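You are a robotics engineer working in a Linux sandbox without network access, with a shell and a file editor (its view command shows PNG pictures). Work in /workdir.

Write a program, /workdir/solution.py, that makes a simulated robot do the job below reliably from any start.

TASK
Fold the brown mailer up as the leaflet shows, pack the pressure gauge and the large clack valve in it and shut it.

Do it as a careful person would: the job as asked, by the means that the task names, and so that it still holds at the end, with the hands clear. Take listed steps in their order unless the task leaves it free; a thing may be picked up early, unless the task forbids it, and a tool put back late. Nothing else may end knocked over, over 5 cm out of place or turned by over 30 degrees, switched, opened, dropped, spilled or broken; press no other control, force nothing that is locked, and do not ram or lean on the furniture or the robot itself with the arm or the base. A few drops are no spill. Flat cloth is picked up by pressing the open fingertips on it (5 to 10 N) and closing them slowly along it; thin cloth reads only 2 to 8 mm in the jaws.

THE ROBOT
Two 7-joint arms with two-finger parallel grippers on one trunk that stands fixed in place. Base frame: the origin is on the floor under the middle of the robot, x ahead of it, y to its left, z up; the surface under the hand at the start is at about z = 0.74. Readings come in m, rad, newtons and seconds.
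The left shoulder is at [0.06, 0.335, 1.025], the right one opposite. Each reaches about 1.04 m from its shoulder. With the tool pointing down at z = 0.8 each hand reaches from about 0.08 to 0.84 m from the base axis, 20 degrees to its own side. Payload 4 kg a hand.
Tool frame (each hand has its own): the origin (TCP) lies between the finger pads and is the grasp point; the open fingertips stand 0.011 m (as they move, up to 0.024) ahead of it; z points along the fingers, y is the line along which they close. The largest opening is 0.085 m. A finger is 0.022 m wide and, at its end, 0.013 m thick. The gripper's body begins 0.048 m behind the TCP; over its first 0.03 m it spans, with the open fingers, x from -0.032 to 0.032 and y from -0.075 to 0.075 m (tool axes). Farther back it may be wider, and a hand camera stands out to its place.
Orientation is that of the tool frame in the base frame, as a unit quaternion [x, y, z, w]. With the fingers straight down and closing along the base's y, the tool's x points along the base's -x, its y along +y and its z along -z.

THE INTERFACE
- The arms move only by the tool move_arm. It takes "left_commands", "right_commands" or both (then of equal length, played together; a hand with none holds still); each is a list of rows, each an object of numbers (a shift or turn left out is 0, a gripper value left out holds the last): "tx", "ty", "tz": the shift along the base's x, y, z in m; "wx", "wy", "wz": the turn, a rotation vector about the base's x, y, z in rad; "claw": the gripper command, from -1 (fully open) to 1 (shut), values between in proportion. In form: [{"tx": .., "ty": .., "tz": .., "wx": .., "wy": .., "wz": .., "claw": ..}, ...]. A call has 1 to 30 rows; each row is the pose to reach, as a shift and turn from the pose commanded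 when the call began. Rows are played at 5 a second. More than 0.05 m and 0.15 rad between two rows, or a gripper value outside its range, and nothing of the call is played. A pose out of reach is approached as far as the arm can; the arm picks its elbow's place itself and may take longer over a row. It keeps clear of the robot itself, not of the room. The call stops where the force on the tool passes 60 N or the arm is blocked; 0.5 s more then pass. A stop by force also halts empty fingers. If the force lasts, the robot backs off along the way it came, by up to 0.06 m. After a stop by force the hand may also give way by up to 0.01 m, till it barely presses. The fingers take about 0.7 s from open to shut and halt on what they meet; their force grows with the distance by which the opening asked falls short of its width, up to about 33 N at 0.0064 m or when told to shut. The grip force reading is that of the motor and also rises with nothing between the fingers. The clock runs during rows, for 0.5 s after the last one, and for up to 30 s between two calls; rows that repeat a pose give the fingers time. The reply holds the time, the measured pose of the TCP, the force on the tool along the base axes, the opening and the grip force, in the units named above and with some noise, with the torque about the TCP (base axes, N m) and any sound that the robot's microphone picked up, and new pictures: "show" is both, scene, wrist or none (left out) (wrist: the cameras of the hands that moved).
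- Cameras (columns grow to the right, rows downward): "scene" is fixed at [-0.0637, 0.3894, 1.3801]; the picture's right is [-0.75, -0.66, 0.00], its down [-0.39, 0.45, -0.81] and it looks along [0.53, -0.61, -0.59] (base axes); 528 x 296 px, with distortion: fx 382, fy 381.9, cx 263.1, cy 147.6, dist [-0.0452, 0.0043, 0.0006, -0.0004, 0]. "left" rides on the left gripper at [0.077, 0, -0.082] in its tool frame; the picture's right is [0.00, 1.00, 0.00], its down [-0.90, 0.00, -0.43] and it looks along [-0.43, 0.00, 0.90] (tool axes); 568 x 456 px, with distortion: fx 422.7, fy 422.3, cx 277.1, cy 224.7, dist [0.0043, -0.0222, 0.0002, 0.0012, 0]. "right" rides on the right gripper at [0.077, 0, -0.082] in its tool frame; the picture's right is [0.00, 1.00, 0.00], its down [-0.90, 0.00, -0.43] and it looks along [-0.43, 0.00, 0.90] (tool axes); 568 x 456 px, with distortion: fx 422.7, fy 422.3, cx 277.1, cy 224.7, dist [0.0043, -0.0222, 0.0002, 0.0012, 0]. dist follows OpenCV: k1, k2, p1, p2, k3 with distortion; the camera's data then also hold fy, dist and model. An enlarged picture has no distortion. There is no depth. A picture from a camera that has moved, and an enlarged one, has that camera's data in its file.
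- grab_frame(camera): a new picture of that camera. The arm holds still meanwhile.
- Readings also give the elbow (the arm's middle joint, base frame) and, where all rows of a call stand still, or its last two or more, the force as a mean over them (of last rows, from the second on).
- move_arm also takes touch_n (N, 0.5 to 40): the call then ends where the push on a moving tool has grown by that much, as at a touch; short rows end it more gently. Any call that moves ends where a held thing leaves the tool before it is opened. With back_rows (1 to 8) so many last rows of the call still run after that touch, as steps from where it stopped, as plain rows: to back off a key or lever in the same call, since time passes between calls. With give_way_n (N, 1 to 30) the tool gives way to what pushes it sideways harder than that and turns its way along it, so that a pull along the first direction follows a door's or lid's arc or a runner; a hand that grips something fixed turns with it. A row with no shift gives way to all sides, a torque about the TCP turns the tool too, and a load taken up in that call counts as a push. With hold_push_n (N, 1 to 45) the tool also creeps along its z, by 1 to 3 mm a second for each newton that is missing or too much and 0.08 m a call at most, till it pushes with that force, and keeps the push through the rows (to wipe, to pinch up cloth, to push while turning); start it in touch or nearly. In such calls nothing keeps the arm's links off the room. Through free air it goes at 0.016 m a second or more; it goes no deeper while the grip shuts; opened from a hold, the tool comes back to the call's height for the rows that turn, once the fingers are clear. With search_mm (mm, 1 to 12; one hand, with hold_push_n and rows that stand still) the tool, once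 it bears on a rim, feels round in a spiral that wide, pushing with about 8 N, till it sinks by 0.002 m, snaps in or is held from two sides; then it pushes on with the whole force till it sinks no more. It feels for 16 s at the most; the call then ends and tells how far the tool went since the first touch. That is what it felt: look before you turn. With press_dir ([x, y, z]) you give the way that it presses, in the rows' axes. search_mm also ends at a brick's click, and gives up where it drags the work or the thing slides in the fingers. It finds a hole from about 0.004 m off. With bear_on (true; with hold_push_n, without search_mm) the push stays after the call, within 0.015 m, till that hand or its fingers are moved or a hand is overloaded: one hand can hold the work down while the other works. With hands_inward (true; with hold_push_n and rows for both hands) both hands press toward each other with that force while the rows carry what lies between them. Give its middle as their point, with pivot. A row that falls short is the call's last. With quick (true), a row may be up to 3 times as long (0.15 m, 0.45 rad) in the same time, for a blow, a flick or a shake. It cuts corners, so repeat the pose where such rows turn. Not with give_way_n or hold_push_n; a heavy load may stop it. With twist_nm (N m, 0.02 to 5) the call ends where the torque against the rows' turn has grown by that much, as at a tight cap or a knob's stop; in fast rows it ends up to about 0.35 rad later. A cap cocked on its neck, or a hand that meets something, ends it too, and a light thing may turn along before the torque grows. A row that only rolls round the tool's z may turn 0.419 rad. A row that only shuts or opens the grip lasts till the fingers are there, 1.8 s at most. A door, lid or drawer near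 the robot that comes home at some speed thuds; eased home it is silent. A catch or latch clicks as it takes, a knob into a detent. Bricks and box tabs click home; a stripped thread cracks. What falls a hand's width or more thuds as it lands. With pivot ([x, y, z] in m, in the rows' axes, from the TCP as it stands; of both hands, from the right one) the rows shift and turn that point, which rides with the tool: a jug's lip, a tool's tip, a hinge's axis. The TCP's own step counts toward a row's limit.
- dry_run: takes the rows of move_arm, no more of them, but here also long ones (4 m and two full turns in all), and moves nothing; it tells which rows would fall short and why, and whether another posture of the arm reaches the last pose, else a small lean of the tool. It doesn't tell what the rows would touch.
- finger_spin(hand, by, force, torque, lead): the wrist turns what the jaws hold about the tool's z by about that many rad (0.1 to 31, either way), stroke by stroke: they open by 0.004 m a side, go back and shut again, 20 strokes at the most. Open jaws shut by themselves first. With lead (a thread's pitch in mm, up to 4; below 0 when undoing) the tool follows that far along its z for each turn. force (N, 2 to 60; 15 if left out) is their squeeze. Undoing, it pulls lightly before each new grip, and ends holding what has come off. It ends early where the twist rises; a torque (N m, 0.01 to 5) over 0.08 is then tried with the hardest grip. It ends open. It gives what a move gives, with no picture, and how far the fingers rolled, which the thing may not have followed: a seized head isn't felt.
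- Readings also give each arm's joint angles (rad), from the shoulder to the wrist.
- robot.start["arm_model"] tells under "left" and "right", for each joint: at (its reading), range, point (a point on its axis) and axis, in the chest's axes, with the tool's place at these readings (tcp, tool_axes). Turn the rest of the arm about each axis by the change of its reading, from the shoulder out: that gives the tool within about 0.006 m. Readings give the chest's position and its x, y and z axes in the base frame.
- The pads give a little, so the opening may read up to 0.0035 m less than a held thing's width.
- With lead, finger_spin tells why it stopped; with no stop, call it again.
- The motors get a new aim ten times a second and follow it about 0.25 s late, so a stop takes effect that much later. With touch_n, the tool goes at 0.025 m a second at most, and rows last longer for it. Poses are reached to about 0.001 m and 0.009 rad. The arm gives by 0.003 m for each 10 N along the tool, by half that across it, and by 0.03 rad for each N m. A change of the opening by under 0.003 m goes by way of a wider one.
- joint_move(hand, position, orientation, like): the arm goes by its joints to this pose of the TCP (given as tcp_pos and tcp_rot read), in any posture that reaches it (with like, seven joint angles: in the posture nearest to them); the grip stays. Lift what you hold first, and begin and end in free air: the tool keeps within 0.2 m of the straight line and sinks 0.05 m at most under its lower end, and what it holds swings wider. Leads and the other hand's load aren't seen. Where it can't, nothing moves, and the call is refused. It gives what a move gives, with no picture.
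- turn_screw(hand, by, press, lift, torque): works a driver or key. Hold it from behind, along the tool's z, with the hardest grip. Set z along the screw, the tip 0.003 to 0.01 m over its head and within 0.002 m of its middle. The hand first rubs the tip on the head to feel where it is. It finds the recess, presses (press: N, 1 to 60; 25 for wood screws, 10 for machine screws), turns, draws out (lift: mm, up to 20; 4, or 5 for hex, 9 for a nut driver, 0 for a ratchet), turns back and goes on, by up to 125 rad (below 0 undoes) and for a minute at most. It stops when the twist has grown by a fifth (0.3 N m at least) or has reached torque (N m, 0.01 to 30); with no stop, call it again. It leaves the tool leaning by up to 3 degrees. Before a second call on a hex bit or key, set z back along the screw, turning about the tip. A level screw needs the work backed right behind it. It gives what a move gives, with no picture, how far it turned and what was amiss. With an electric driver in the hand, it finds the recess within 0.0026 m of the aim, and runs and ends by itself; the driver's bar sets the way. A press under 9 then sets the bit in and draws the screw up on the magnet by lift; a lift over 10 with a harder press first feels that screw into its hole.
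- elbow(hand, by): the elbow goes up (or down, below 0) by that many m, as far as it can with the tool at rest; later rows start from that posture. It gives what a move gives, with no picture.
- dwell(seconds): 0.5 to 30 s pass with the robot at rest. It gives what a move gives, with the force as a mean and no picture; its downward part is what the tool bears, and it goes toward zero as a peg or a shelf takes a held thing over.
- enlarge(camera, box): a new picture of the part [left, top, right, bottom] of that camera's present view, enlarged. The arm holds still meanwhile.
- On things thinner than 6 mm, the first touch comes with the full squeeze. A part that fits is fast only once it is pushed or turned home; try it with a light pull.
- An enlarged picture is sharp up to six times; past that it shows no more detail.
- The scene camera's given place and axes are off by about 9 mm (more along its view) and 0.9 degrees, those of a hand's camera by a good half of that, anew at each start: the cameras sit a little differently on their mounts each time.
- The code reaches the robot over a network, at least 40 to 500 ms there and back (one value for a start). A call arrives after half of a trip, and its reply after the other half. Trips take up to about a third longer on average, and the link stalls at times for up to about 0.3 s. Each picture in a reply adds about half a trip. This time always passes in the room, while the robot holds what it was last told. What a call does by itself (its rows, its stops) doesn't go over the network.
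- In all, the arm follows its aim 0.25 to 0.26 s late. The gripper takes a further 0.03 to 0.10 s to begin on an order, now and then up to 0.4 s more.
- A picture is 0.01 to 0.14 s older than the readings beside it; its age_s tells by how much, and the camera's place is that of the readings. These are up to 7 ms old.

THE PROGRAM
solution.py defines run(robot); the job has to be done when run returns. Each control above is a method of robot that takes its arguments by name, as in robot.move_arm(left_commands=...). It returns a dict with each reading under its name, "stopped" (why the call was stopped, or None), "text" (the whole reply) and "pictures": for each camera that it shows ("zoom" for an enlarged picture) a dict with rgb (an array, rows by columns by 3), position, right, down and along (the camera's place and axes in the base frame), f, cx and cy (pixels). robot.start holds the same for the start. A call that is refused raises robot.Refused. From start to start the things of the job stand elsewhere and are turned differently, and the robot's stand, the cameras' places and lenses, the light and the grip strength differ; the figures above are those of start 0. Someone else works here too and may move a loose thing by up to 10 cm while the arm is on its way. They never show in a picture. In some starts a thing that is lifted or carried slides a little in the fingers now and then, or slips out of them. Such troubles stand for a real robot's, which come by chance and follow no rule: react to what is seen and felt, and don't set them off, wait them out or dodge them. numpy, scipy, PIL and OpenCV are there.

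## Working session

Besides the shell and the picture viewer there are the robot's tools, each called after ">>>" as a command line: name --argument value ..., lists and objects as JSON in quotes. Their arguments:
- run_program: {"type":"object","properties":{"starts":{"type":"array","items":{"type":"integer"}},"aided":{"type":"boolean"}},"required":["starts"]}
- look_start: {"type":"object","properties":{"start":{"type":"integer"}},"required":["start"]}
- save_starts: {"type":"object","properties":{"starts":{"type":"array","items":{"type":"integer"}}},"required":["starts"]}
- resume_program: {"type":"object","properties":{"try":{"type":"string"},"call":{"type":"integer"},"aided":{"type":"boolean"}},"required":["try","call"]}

Start 0 reads:
time: 0.0
left_tcp_pos: [0.4276, 0.169, 1.0727]
left_tcp_rot: [-0.001, 1.0, 0.001, 0.0]
left_ft_force: [0.4, -0.3, 0.0]
left_wrist_torque: [0.01, 0.0, -0.03]
left_finger_gap: 0.0852
left_gripper_force: 0.0
left_joint angles: [0.019, 0.26, -0.515, 1.508, 0.129, 1.408, 2.601]
left_elbow: [0.1649, 0.3348, 1.4333]
right_tcp_pos: [0.5255, -0.3419, 1.0201]
right_tcp_rot: [0.0, 1.0, 0.0, 0.0]
right_ft_force: [-0.4, 0.4, -0.7]
right_wrist_torque: [-0.01, 0.0, 0.0]
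right_finger_gap: 0.085
right_gripper_force: 0.0
right_joint angles: [-0.724, 0.855, -1.515, 1.415, 0.855, 1.63, 2.449]
right_elbow: [0.2873, -0.5447, 1.3064]
chest position: [0.0002, -0.0, 1.0248]
chest axes: [[1.0, 0.0004, 0.0], [-0.0004, 1.0, 0.0], [0.0, 0.0, 1.0]]
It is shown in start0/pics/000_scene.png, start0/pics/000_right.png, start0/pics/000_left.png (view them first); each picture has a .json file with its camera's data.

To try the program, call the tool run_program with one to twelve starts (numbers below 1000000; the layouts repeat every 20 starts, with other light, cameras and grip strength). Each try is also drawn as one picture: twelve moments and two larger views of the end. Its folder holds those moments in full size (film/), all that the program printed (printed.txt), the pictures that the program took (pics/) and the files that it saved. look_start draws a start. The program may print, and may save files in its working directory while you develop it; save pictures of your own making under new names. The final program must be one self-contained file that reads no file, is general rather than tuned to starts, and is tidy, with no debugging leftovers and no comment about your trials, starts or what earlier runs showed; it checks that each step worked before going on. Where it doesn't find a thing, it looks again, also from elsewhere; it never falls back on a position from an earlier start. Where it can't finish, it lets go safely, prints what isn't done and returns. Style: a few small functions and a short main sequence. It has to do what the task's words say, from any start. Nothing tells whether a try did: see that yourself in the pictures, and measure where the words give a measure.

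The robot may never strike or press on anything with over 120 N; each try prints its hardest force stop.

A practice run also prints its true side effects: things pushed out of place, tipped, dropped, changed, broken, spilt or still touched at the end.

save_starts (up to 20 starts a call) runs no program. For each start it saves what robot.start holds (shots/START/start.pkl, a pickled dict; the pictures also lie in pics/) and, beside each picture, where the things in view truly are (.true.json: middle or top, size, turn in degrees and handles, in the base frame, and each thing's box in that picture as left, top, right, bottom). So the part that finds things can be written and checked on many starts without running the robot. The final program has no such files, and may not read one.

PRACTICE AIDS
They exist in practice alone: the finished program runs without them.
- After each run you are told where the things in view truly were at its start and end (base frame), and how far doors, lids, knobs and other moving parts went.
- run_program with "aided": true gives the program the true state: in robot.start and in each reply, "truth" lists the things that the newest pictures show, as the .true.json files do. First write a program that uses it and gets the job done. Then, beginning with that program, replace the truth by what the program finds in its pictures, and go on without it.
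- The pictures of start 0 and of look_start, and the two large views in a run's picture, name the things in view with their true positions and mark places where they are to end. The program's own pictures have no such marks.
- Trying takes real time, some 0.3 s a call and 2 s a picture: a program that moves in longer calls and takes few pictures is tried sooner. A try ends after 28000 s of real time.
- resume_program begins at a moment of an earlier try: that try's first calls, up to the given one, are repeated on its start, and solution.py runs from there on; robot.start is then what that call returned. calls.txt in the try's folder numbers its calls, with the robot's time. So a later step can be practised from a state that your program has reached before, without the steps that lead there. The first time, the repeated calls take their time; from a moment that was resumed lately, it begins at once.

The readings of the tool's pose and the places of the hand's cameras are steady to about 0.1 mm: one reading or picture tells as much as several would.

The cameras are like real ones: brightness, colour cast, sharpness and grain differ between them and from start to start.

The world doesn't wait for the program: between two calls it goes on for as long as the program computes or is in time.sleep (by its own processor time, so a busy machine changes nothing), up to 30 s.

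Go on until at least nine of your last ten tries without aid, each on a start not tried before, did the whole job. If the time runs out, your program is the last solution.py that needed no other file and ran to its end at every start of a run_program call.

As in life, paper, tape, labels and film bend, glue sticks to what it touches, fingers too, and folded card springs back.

```bash
cd /workdir; ls -laR . | head -50; cat start0/pics/*.json; nproc; free -g; python3 -V; pip list 2>/dev/null | head -80
```

```text
.:
total 16
drwxr-xr-x  4 agent agent 4096 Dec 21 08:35 .
drwxr-xr-x 22 root  root  4096 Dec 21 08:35 ..
drwxr-xr-x  2 agent agent 4096 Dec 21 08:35 pics
drwxr-xr-x  3 agent agent 4096 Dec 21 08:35 start0

./pics:
total 8
drwxr-xr-x 2 agent agent 4096 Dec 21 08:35 .
drwxr-xr-x 4 agent agent 4096 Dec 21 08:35 ..

./start0:
total 12
drwxr-xr-x 3 agent agent 4096 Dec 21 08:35 .
drwxr-xr-x 4 agent agent 4096 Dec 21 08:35 ..
drwxr-xr-x 2 agent agent 4096 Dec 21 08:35 pics

./start0/pics:
total 860
drwxr-xr-x 2 agent agent   4096 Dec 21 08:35 .
drwxr-xr-x 3 agent agent   4096 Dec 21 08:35 ..
-rw-r--r-- 1 agent agent    273 Jan  1  1970 000_left.json
-rw-r--r-- 1 agent agent 328050 Jan  1  1970 000_left.png
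-rw-r--r-- 1 agent agent    275 Jan  1  1970 000_right.json
-rw-r--r-- 1 agent agent 285905 Jan  1  1970 000_right.png
-rw-r--r-- 1 agent agent    277 Jan  1  1970 000_scene.json
-rw-r--r-- 1 agent agent 237659 Jan  1  1970 000_scene.png
{"position": [0.3502, 0.1684, 1.1537], "right": [-0.0013, 1.0, 0.0003], "down": [0.9024, 0.0011, 0.4307], "along": [0.4307, 0.0008, -0.9024], "f": 422.7, "cx": 277.1, "cy": 224.7, "fy": 422.3, "dist": [0.0043, -0.0222, 0.0002, 0.0012, 0], "model": "radial", "age_s": 0.036}{"position": [0.4492, -0.3421, 1.1013], "right": [-0.0008, 1.0, -0.0006], "down": [0.9024, 0.001, 0.4308], "along": [0.4308, -0.0003, -0.9024], "f": 422.7, "cx": 277.1, "cy": 224.7, "fy": 422.3, "dist": [0.0043, -0.0222, 0.0002, 0.0012, 0], "model": "radial", "age_s": 0.041}{"position": [-0.0637, 0.3894, 1.3801], "right": [-0.7517, -0.6595, 0.0], "down": [-0.3911, 0.4458, -0.8052], "along": [0.531, -0.6053, -0.593], "f": 382.0, "cx": 263.1, "cy": 147.6, "fy": 381.9, "dist": [-0.0452, 0.0043, 0.0006, -0.0004, 0], "model": "radial", "age_s": 0.024}2
               total        used        free      shared  buff/cache   available
Mem:               3           0           3           0           0           3
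Swap:              0           0           0
Python 3.13.15
```

View /workdir/start0/pics/000_scene.png

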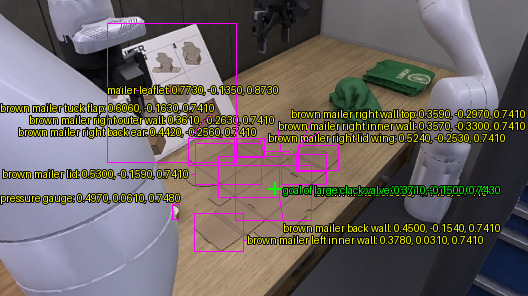

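View /workdir/start0/pics/000_right.png

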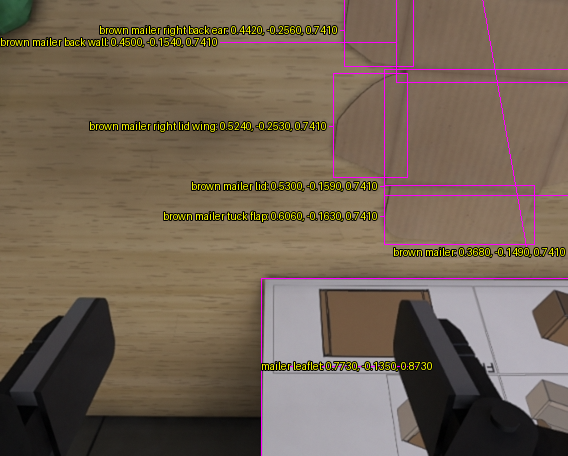

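View /workdir/start0/pics/000_left.png

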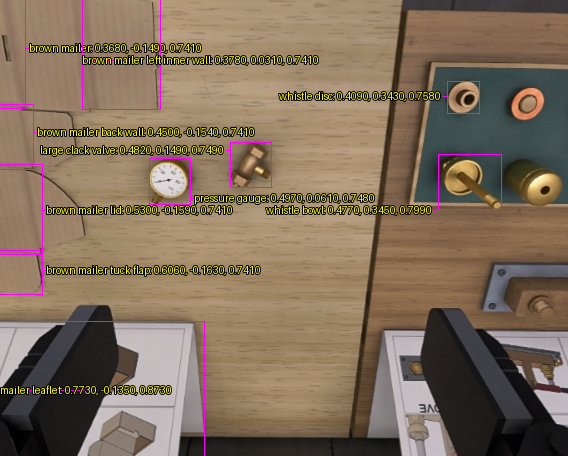

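>>> save_starts --starts '[0,1,2,3,4,5,6,7,8,9,10,11,12,13,14,15,16,17,18,19]'

```text
shots/0: start.pkl, pics/000_scene.true.json, pics/000_right.true.json, pics/000_left.true.json
shots/1: start.pkl, pics/000_scene.true.json, pics/000_right.true.json, pics/000_left.true.json
shots/2: start.pkl, pics/000_scene.true.json, pics/000_right.true.json, pics/000_left.true.json
shots/3: start.pkl, pics/000_scene.true.json, pics/000_right.true.json, pics/000_left.true.json
shots/4: start.pkl, pics/000_scene.true.json, pics/000_right.true.json, pics/000_left.true.json
shots/5: start.pkl, pics/000_scene.true.json, pics/000_right.true.json, pics/000_left.true.json
shots/6: start.pkl, pics/000_scene.true.json, pics/000_right.true.json, pics/000_left.true.json
shots/7: start.pkl, pics/000_scene.true.json, pics/000_right.true.json, pics/000_left.true.json
shots/8: start.pkl, pics/000_scene.true.json, pics/000_right.true.json, pics/000_left.true.json
shots/9: start.pkl, pics/000_scene.true.json, pics/000_right.true.json, pics/000_left.true.json
shots/10: start.pkl, pics/000_scene.true.json, pics/000_right.true.json, pics/000_left.true.json
shots/11: start.pkl, pics/000_scene.true.json, pics/000_right.true.json, pics/000_left.true.json
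shots/12: start.pkl, pics/000_scene.true.json, pics/000_right.true.json, pics/000_left.true.json
shots/13: start.pkl, pics/000_scene.true.json, pics/000_right.true.json, pics/000_left.true.json
shots/14: start.pkl, pics/000_scene.true.json, pics/000_right.true.json, pics/000_left.true.json
shots/15: start.pkl, pics/000_scene.true.json, pics/000_right.true.json, pics/000_left.true.json
shots/16: start.pkl, pics/000_scene.true.json, pics/000_right.true.json, pics/000_left.true.json
shots/17: start.pkl, pics/000_scene.true.json, pics/000_right.true.json, pics/000_left.true.json
shots/18: start.pkl, pics/000_scene.true.json, pics/000_right.true.json, pics/000_left.true.json
shots/19: start.pkl, pics/000_scene.true.json, pics/000_right.true.json, pics/000_left.true.json
```

```bash
cd /workdir; ls -R shots | head -40; python3 -c "
import numpy, scipy, cv2, PIL; print(numpy.__version__, scipy.__version__, cv2.__version__, PIL.__version__)
try:
    import matplotlib; print('mpl')
except Exception as e: print(e)
try:
    import mujoco; print('mj')
except Exception as e: print(e)
"
```

```text
shots:
0
1
10
11
12
13
14
15
16
17
18
19
2
3
4
5
6
7
8
9

shots/0:
pics
start.pkl

shots/0/pics:
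000_left.json
000_left.png
000_left.true.json
000_right.json
000_right.png
000_right.true.json
000_scene.json
000_scene.png
000_scene.true.json

shots/1:
pics
start.pkl
2.3.5 1.16.1 4.12.0 12.3.0
No module named 'matplotlib'
mj
```

```bash
cd /workdir; cat shots/0/pics/000_scene.true.json; echo; cat shots/0/pics/000_left.true.json; echo; python3 -c "
import pickle
s=pickle.load(open('shots/0/start.pkl','rb'))
for k,v in s.items():
    if k=='pictures':
        for c,p in v.items(): print(c,{a:(b if a!='rgb' else b.shape) for a,b in p.items()})
    else: print(k,v)
"
```

```text
{"time_s": 0.0, "things": [{"name": "brown mailer", "centre": [0.368, -0.149, 0.741], "size": [0.166, 0.103, 0.003], "yaw": -93.0, "tilt": 0, "foot_top_z": [0.74, 0.743], "box": [235, 165, 311, 220]}, {"name": "pressure gauge", "centre": [0.497, 0.061, 0.748], "size": [0.038, 0.052, 0.017], "yaw": 55.0, "tilt": 0, "foot_top_z": [0.74, 0.757], "box": [172, 204, 179, 219]}, {"name": "brown mailer inside", "top": [0.371, -0.15, 0.743], "size": [0.122, 0.076], "yaw": -93.0}, {"name": "large clack valve", "centre": [0.482, 0.149, 0.749], "size": [0.046, 0.033, 0.018], "yaw": -31.0, "tilt": 0, "foot_top_z": [0.74, 0.758]}, {"name": "brown mailer right lid wing", "centre": [0.524, -0.253, 0.741], "handles": [[0.533, -0.275, 0.741]], "moves": "turns", "axis": [-1.0, 0.06, 0.0], "pivot": [0.524, -0.231, 0.741], "now": 0.0, "shut_open": [90.0, 0.0], "box": [237, 138, 264, 157]}, {"name": "brown mailer right back ear", "centre": [0.442, -0.256, 0.741], "handles": [[0.437, -0.273, 0.741]], "moves": "turns", "axis": [-1.0, 0.06, 0.0], "pivot": [0.446, -0.234, 0.741], "now": 0.0, "shut_open": [90.0, 0.0], "box": [263, 151, 289, 165]}, {"name": "brown mailer right inner wall", "centre": [0.357, -0.33, 0.741],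 "handles": [[0.356, -0.352, 0.741]], "moves": "turns", "axis": [-1.0, 0.06, 0.0], "pivot": [0.359, -0.3, 0.741], "now": -0.0, "shut_open": [90.0, 0.0], "box": [298, 145, 338, 170]}, {"name": "brown mailer right wall top", "centre": [0.359, -0.297, 0.741], "moves": "turns", "axis": [-1.0, 0.06, 0.0], "pivot": [0.359, -0.294, 0.741], "now": -0.0, "shut_open": [90.0, 0.0], "box": [296, 154, 326, 171]}, {"name": "brown mailer right outer wall", "centre": [0.361, -0.263, 0.741], "moves": "turns", "axis": [-1.0, 0.06, 0.0], "pivot": [0.363, -0.233, 0.741], "now": -0.0, "shut_open": [90.0, 0.0], "box": [281, 154, 326, 184]}, {"name": "brown mailer lid", "centre": [0.53, -0.159, 0.741], "moves": "turns", "axis": [-0.06, -1.0, 0.0], "pivot": [0.48, -0.156, 0.741], "now": -0.0, "shut_open": [90.0, 0.0], "box": [195, 143, 261, 184]}, {"name": "brown mailer tuck flap", "centre": [0.606, -0.163, 0.741], "handles": [[0.625, -0.164, 0.741]], "moves": "turns", "axis": [-0.06, -1.0, 0.0], "pivot": [0.579, -0.162, 0.741], "now": -0.0, "shut_open": [90.0, 0.0], "box": [188, 138, 234, 165]}, {"name": "brown mailer back wall", "centre": [0.45, -0.154, 0.741], "moves": "turns", "axis": [-0.06, -1.0, 0.0], "pivot": [0.419, -0.152, 0.741], "now": -0.0, "shut_open": [90.0, 0.0], "box": [218, 156, 279, 197]}, {"name": "whistle bowl", "centre": [0.477, 0.345, 0.799], "size": [0.034, 0.034, 0.098], "yaw": -90.0, "tilt": 0, "foot_top_z": [0.75, 0.848]}, {"name": "brown mailer left inner wall", "centre": [0.378, 0.031, 0.741], "handles": [[0.379, 0.053, 0.741]], "moves": "turns", "axis": [1.0, -0.06, 0.0], "pivot": [0.376, 0.001, 0.741], "now": -0.0, "shut_open": [90.0, 0.0], "box": [194, 213, 243, 251]}, {"name": "whistle disc", "centre": [0.409, 0.343, 0.758], "size": [0.028, 0.028, 0.016], "yaw":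 -90.0, "tilt": 0, "foot_top_z": [0.75, 0.766]}, {"name": "mailer leaflet", "centre": [0.773, -0.135, 0.873], "size": [0.42, 0.193, 0.265], "yaw": -90.0, "tilt": 0, "foot_top_z": [0.74, 1.005], "box": [107, 23, 236, 162]}]}
{"time_s": 0.0, "things": [{"name": "brown mailer", "centre": [0.368, -0.149, 0.741], "size": [0.166, 0.103, 0.003], "yaw": -93.0, "tilt": 0, "foot_top_z": [0.74, 0.743], "box": [-17, -9, 25, 108]}, {"name": "pressure gauge", "centre": [0.497, 0.061, 0.748], "size": [0.038, 0.052, 0.017], "yaw": 55.0, "tilt": 0, "foot_top_z": [0.74, 0.757], "box": [149, 158, 190, 204]}, {"name": "brown mailer inside", "top": [0.371, -0.15, 0.743], "size": [0.122, 0.076], "yaw": -93.0}, {"name": "large clack valve", "centre": [0.482, 0.149, 0.749], "size": [0.046, 0.033, 0.018], "yaw": -31.0, "tilt": 0, "foot_top_z": [0.74, 0.758], "box": [230, 142, 271, 187]}, {"name": "brown mailer right lid wing", "centre": [0.524, -0.253, 0.741], "handles": [[0.533, -0.275, 0.741]], "moves": "turns", "axis": [-1.0, 0.06, 0.0], "pivot": [0.524, -0.231, 0.741], "now": 0.0, "shut_open": [90.0, 0.0]}, {"name": "brown mailer right back ear", "centre": [0.442, -0.256, 0.741], "handles": [[0.437, -0.273, 0.741]], "moves": "turns", "axis": [-1.0, 0.06, 0.0], "pivot": [0.446, -0.234, 0.741], "now": 0.0, "shut_open": [90.0, 0.0]}, {"name": "brown mailer right inner wall", "centre": [0.357, -0.33, 0.741], "handles": [[0.356, -0.352, 0.741]], "moves": "turns", "axis": [-1.0, 0.06, 0.0], "pivot": [0.359, -0.3, 0.741], "now": -0.0, "shut_open": [90.0, 0.0]}, {"name": "brown mailer right wall top", "centre": [0.359, -0.297, 0.741], "moves": "turns", "axis": [-1.0, 0.06, 0.0], "pivot": [0.359, -0.294, 0.741], "now": -0.0, "shut_open": [90.0, 0.0]}, {"name": "brown mailer right outer wall", "centre":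 [0.361, -0.263, 0.741], "moves": "turns", "axis": [-1.0, 0.06, 0.0], "pivot": [0.363, -0.233, 0.741], "now": -0.0, "shut_open": [90.0, 0.0]}, {"name": "brown mailer lid", "centre": [0.53, -0.159, 0.741], "moves": "turns", "axis": [-0.06, -1.0, 0.0], "pivot": [0.48, -0.156, 0.741], "now": -0.0, "shut_open": [90.0, 0.0], "box": [-17, 164, 42, 254]}, {"name": "brown mailer tuck flap", "centre": [0.606, -0.163, 0.741], "handles": [[0.625, -0.164, 0.741]], "moves": "turns", "axis": [-0.06, -1.0, 0.0], "pivot": [0.579, -0.162, 0.741], "now": -0.0, "shut_open": [90.0, 0.0], "box": [-17, 250, 42, 294]}, {"name": "brown mailer back wall", "centre": [0.45, -0.154, 0.741], "moves": "turns", "axis": [-0.06, -1.0, 0.0], "pivot": [0.419, -0.152, 0.741], "now": -0.0, "shut_open": [90.0, 0.0], "box": [-17, 104, 33, 169]}, {"name": "whistle bowl", "centre": [0.477, 0.345, 0.799], "size": [0.034, 0.034, 0.098], "yaw": -90.0, "tilt": 0, "foot_top_z": [0.75, 0.848], "box": [438, 154, 501, 209]}, {"name": "brown mailer left inner wall", "centre": [0.378, 0.031, 0.741], "handles": [[0.379, 0.053, 0.741]], "moves": "turns", "axis": [1.0, -0.06, 0.0], "pivot": [0.376, 0.001, 0.741], "now": -0.0, "shut_open": [90.0, 0.0], "box": [82, -7, 160, 109]}, {"name": "whistle disc", "centre": [0.409, 0.343, 0.758], "size": [0.028, 0.028, 0.016], "yaw": -90.0, "tilt": 0, "foot_top_z": [0.75, 0.766], "box": [447, 81, 479, 113]}, {"name": "mailer leaflet", "centre": [0.773, -0.135, 0.873], "size": [0.42, 0.193, 0.265], "yaw": -90.0, "tilt": 0, "foot_top_z": [0.74, 1.005], "box": [-17, 321, 204, 460]}]}
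stopped None
text time: 0.0
left_tcp_pos: [0.4276, 0.169, 1.0727]
left_tcp_rot: [-0.001, 1.0, 0.001, 0.0]
left_ft_force: [0.4, -0.3, 0.0]
left_wrist_torque: [0.01, 0.0, -0.03]
left_finger_gap: 0.0852
left_gripper_force: 0.0
left_joint angles: [0.019, 0.26, -0.515, 1.508, 0.129, 1.408, 2.601]
left_elbow: [0.1649, 0.3348, 1.4333]
right_tcp_pos: [0.5255, -0.3419, 1.0201]
right_tcp_rot: [0.0, 1.0, 0.0, 0.0]
right_ft_force: [-0.4, 0.4, -0.7]
right_wrist_torque: [-0.01, 0.0, 0.0]
right_finger_gap: 0.085
right_gripper_force: 0.0
right_joint angles: [-0.724, 0.855, -1.515, 1.415, 0.855, 1.63, 2.449]
right_elbow: [0.2873, -0.5447, 1.3064]
chest position: [0.0002, -0.0, 1.0248]
chest axes: [[1.0, 0.0004, 0.0], [-0.0004, 1.0, 0.0], [0.0, 0.0, 1.0]]
time 0.0
left_tcp_pos [0.4276, 0.169, 1.0727]
left_tcp_rot [-0.001, 1.0, 0.001, 0.0]
left_ft_force [0.4, -0.3, 0.0]
left_wrist_torque [0.01, 0.0, -0.03]
left_finger_gap 0.0852
left_gripper_force 0.0
left_joint angles [0.019, 0.26, -0.515, 1.508, 0.129, 1.408, 2.601]
left_elbow [0.1649, 0.3348, 1.4333]
right_tcp_pos [0.5255, -0.3419, 1.0201]
right_tcp_rot [0.0, 1.0, 0.0, 0.0]
right_ft_force [-0.4, 0.4, -0.7]
right_wrist_torque [-0.01, 0.0, 0.0]
right_finger_gap 0.085
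right_gripper_force 0.0
right_joint angles [-0.724, 0.855, -1.515, 1.415, 0.855, 1.63, 2.449]
right_elbow [0.2873, -0.5447, 1.3064]
chest position [0.0002, -0.0, 1.0248]
chest axes [[1.0, 0.0004, 0.0], [-0.0004, 1.0, 0.0], [0.0, 0.0, 1.0]]
scene {'position': array([-0.0637,  0.3894,  1.3801]), 'right': array([-0.7517, -0.6595,  0.    ]), 'down': array([-0.3911,  0.4458, -0.8052]), 'along': array([ 0.531 , -0.6053, -0.593 ]), 'f': 382.0, 'cx': 263.1, 'cy': 147.6, 'fy': 381.9, 'dist': array([-0.0452,  0.0043,  0.0006, -0.0004,  0.    ]), 'model': 'radial', 'age_s': 0.024, 'rgb': (296, 528, 3)}
right {'position': array([ 0.4492, -0.3421,  1.1013]), 'right': array([-8.e-04,  1.e+00, -6.e-04]), 'down': array([0.9024, 0.001 , 0.4308]), 'along': array([ 4.308e-01, -3.000e-04, -9.024e-01]), 'f': 422.7, 'cx': 277.1, 'cy': 224.7, 'fy': 422.3, 'dist': array([ 0.0043, -0.0222,  0.0002,  0.0012,  0.    ]), 'model': 'radial', 'age_s': 0.041, 'rgb': (456, 568, 3)}
left {'position': array([0.3502, 0.1684, 1.1537]), 'right': array([-1.3e-03,  1.0e+00,  3.0e-04]), 'down': array([0.9024, 0.0011, 0.4307]), 'along': array([ 4.307e-01,  8.000e-04, -9.024e-01]), 'f': 422.7, 'cx': 277.1, 'cy': 224.7, 'fy': 422.3, 'dist': array([ 0.0043, -0.0222,  0.0002,  0.0012,  0.    ]), 'model': 'radial', 'age_s': 0.036, 'rgb': (456, 568, 3)}
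arm_model {'left': {'at': [0.0199, 0.25953, -0.5147, 1.50831, 0.12915, 1.40796, 2.59984], 'range': [[-3.05433, 3.05433], [-2.19911, 2.19911], [-3.05433, 3.05433], [0.03491, 2.53073], [-3.05433, 3.05433], [-2.04204, 2.04204], [-3.05433, 3.05433]], 'point': [[0.06, 0.33, -0.1284], [0.0601, 0.3354, 0.0], [0.1142, 0.3407, 0.2033], [0.165, 0.3341, 0.4075], [0.3382, 0.2227, 0.3744], [0.4277, 0.1687, 0.3572], [0.4276, 0.1687, 0.1897]], 'axis': [[0.0, 0.0, -1.0], [0.0198, 0.9998, 0.0], [0.2565, -0.0051, 0.9665], [0.4929, 0.8609, -0.1263], [0.8458, -0.5082, -0.1625], [0.5151, 0.8571, 0.0009], [0.0001, 0.0009, -1.0]], 'slides': [False, False, False, False, False, False, False], 'tcp': [0.4276, 0.1689, 0.0477], 'tool_axes': [[-1.0, -0.0006, -0.0001], [-0.0006, 1.0, 0.0009], [0.0001, 0.0009, -1.0]]}, 'right': {'at': [-0.72466, 0.85469, -1.51582, 1.41581, 0.85539, 1.63066, 2.4487], 'range': [[-3.05433, 3.05433], [-2.19911, 2.19911], [-3.05433, 3.05433], [0.03491, 2.53073], [-3.05433, 3.05433], [-2.04204, 2.04204], [-3.05433, 3.05433]], 'point': [[0.06, -0.33, -0.1284], [0.0564, -0.334, 0.0], [0.171, -0.444, 0.1381], [0.2869, -0.5462, 0.281], [0.4441, -0.4102, 0.2984], [0.5253, -0.3425, 0.3048], [0.5253, -0.3423, 0.1374]], 'axis': [[0.0, 0.0, 1.0], [0.6629, 0.7487, 0.0], [-0.5648, 0.5, -0.6565], [-0.4544, 0.4757, 0.7532], [-0.7678, -0.6378, -0.0604], [-0.6389, 0.7693, -0.0003], [-0.0006, -0.0001, 1.0]], 'slides': [False, False, False, False, False, False, False], 'tcp': [0.5254, -0.3423, -0.0047], 'tool_axes': [[-1.0, -0.0002, -0.0006], [-0.0002, 1.0, 0.0001], [0.0006, 0.0001, -1.0]]}}
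```

```bash
cd /workdir; mkdir -p my; python3 -c "
from PIL import Image
for part in range(2):
    im=Image.new('RGB',(528*3,296*4))
    for i in range(10):
        im.paste(Image.open(f'shots/{i+10*part}/pics/000_scene.png'),(528*(i%3),296*(i//3)))
    im.save(f'my/scenes{part}.png')
"
```

```text
(no output)
```

View /workdir/my/scenes0.png

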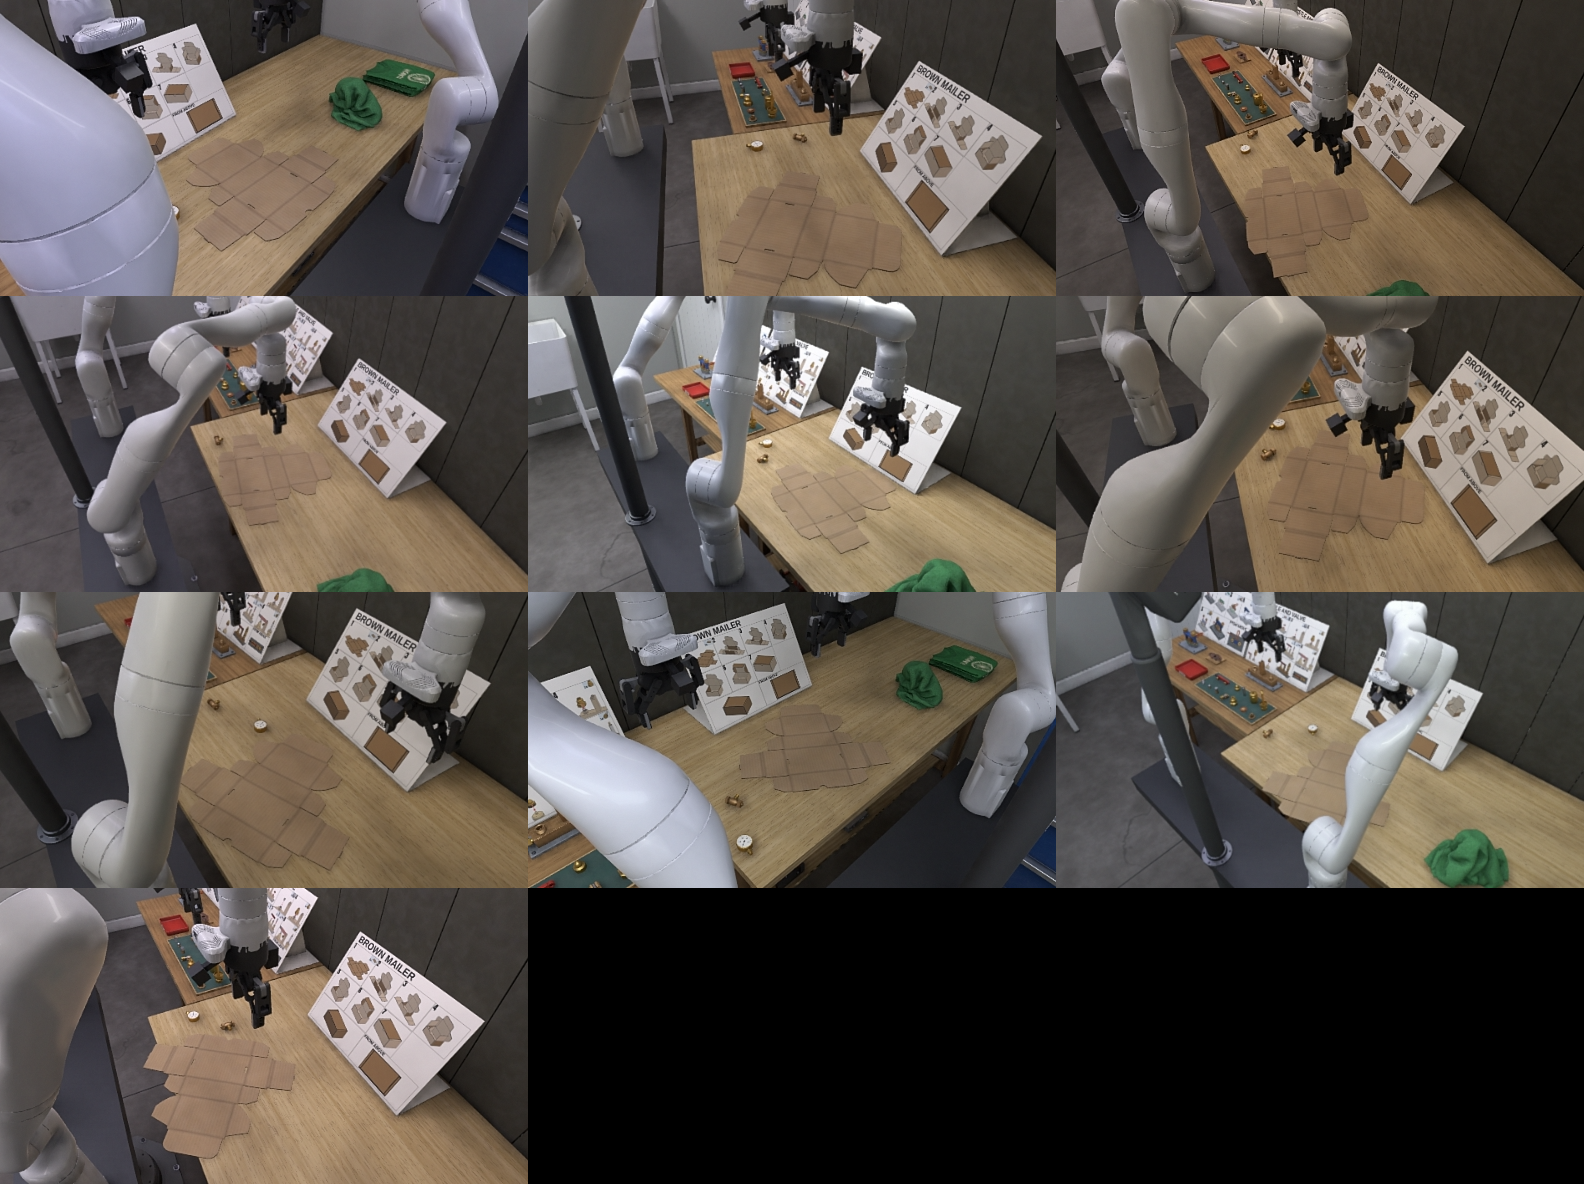

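View /workdir/my/scenes1.png

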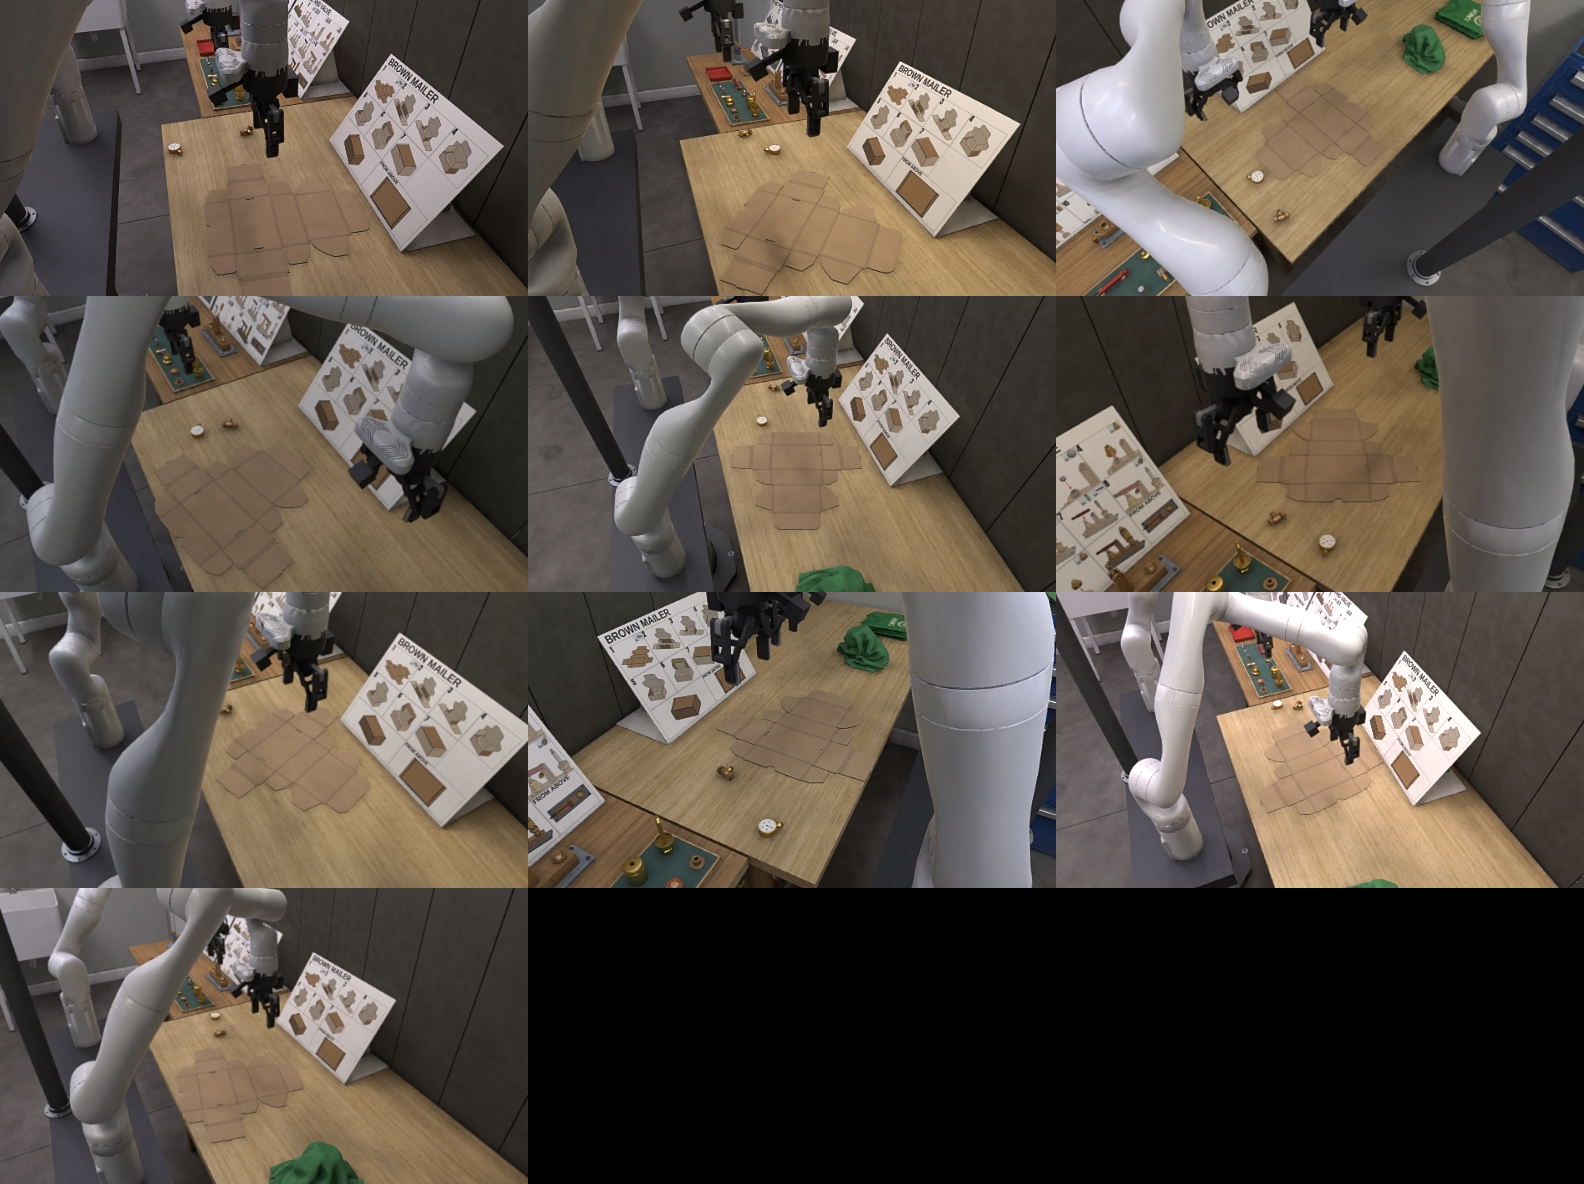

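```bash
cd /workdir; python3 -c "
import json,pickle
for i in range(20):
    t=json.load(open(f'shots/{i}/pics/000_scene.true.json'))['things']
    s=pickle.load(open(f'shots/{i}/start.pkl','rb'))
    print(i, s['left_tcp_pos'], s['right_tcp_pos'], s['chest position'])
    for x in t:
        if 'moves' in x: continue
        print('    ',x['name'],x.get('centre',x.get('top')),x['size'],x['yaw'])
" | head -150
```

```text
0 [0.4276, 0.169, 1.0727] [0.5255, -0.3419, 1.0201] [0.0002, -0.0, 1.0248]
     brown mailer [0.368, -0.149, 0.741] [0.166, 0.103, 0.003] -93.0
     pressure gauge [0.497, 0.061, 0.748] [0.038, 0.052, 0.017] 55.0
     brown mailer inside [0.371, -0.15, 0.743] [0.122, 0.076] -93.0
     large clack valve [0.482, 0.149, 0.749] [0.046, 0.033, 0.018] -31.0
     whistle bowl [0.477, 0.345, 0.799] [0.034, 0.034, 0.098] -90.0
     whistle disc [0.409, 0.343, 0.758] [0.028, 0.028, 0.016] -90.0
     mailer leaflet [0.773, -0.135, 0.873] [0.42, 0.193, 0.265] -90.0
1 [0.5214, 0.2859, 0.9977] [0.5172, -0.1667, 1.0283] [-0.0001, 0.0, 1.0247]
     brown mailer [0.433, -0.122, 0.741] [0.166, 0.103, 0.003] -120.0
     pressure gauge [0.436, 0.228, 0.748] [0.038, 0.052, 0.017] -113.0
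     brown mailer inside [0.436, -0.124, 0.743] [0.122, 0.076] -120.0
     large clack valve [0.585, 0.238, 0.749] [0.046, 0.033, 0.018] -48.0
     whistle bowl [0.527, 0.395, 0.799] [0.034, 0.034, 0.098] -90.0
     whistle disc [0.459, 0.393, 0.758] [0.028, 0.028, 0.016] -90.0
     whistle bell [0.533, 0.465, 0.773] [0.034, 0.034, 0.046] -90.0
     copper washer [0.463, 0.45, 0.759] [0.029, 0.029, 0.002] -90.0
2 [0.5433, 0.0174, 1.0691] [0.4199, -0.4149, 1.0807] [-0.0001, -0.0, 1.0248]
     brown mailer [0.353, -0.259, 0.741] [0.166, 0.103, 0.003] -111.0
     pressure gauge [0.372, 0.082, 0.748] [0.038, 0.052, 0.017] -174.0
     brown mailer inside [0.357, -0.261, 0.743] [0.122, 0.076] -111.0
     large clack valve [0.431, 0.149, 0.749] [0.046, 0.033, 0.018] 23.0
     whistle bowl [0.527, 0.245, 0.799] [0.034, 0.034, 0.098] -90.0
3 [0.5018, 0.2085, 1.0581] [0.4982, -0.218, 1.0457] [-0.0001, -0.0001, 1.0247]
     brown mailer [0.481, -0.114, 0.741] [0.166, 0.103, 0.003] -103.0
     pressure gauge [0.705, 0.145, 0.748] [0.038, 0.052, 0.017] 177.0
     brown mailer inside [0.485, -0.115, 0.743] [0.122, 0.076] -103.0
     large clack valve [0.428, 0.094, 0.749] [0.046, 0.033, 0.018] -97.0
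     whistle disc [0.559, 0.293, 0.758] [0.028, 0.028, 0.016] -90.0
     whistle bowl [0.627, 0.295, 0.799] [0.034, 0.034, 0.098] -90.0
     copper washer [0.563, 0.35, 0.759] [0.029, 0.029, 0.002] -90.0
4 [0.5358, 0.089, 0.9883] [0.4874, -0.4112, 1.0011] [0.0001, -0.0001, 1.025]
     brown mailer [0.408, -0.259, 0.741] [0.166, 0.103, 0.003] -99.0
     pressure gauge [0.456, 0.113, 0.748] [0.038, 0.052, 0.017] -128.0
     brown mailer inside [0.412, -0.26, 0.743] [0.122, 0.076] -99.0
     large clack valve [0.393, 0.026, 0.749] [0.046, 0.033, 0.018] -164.0
     whistle bowl [0.477, 0.245, 0.799] [0.034, 0.034, 0.098] -90.0
     whistle bell [0.483, 0.315, 0.773] [0.034, 0.034, 0.046] -90.0
5 [0.4629, 0.2848, 1.0618] [0.5203, -0.157, 0.9869] [0.0, 0.0001, 1.0247]
     brown mailer [0.456, 0.004, 0.741] [0.166, 0.103, 0.003] -120.0
     pressure gauge [0.401, 0.263, 0.748] [0.038, 0.052, 0.017] -79.0
     brown mailer inside [0.459, 0.002, 0.743] [0.122, 0.076] -120.0
     large clack valve [0.351, 0.155, 0.749] [0.046, 0.033, 0.018] 26.0
     whistle bowl [0.527, 0.395, 0.799] [0.034, 0.034, 0.098] -90.0
     whistle disc [0.459, 0.393, 0.758] [0.028, 0.028, 0.016] -90.0
6 [0.4521, 0.084, 1.0736] [0.5428, -0.3975, 0.9999] [-0.0, -0.0, 1.0248]
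     brown mailer [0.345, -0.204, 0.741] [0.166, 0.103, 0.003] -68.0
     pressure gauge [0.505, 0.029, 0.748] [0.038, 0.052, 0.017] 154.0
     brown mailer inside [0.349, -0.203, 0.743] [0.122, 0.076] -68.0
     large clack valve [0.445, 0.187, 0.749] [0.046, 0.033, 0.018] -87.0Traceback (most recent call last):
  File "<string>", line 9, in <module>
    print('    ',x['name'],x.get('centre',x.get('top')),x['size'],x['yaw'])
                                                        ~^^^^^^^^
KeyError: 'size'
```

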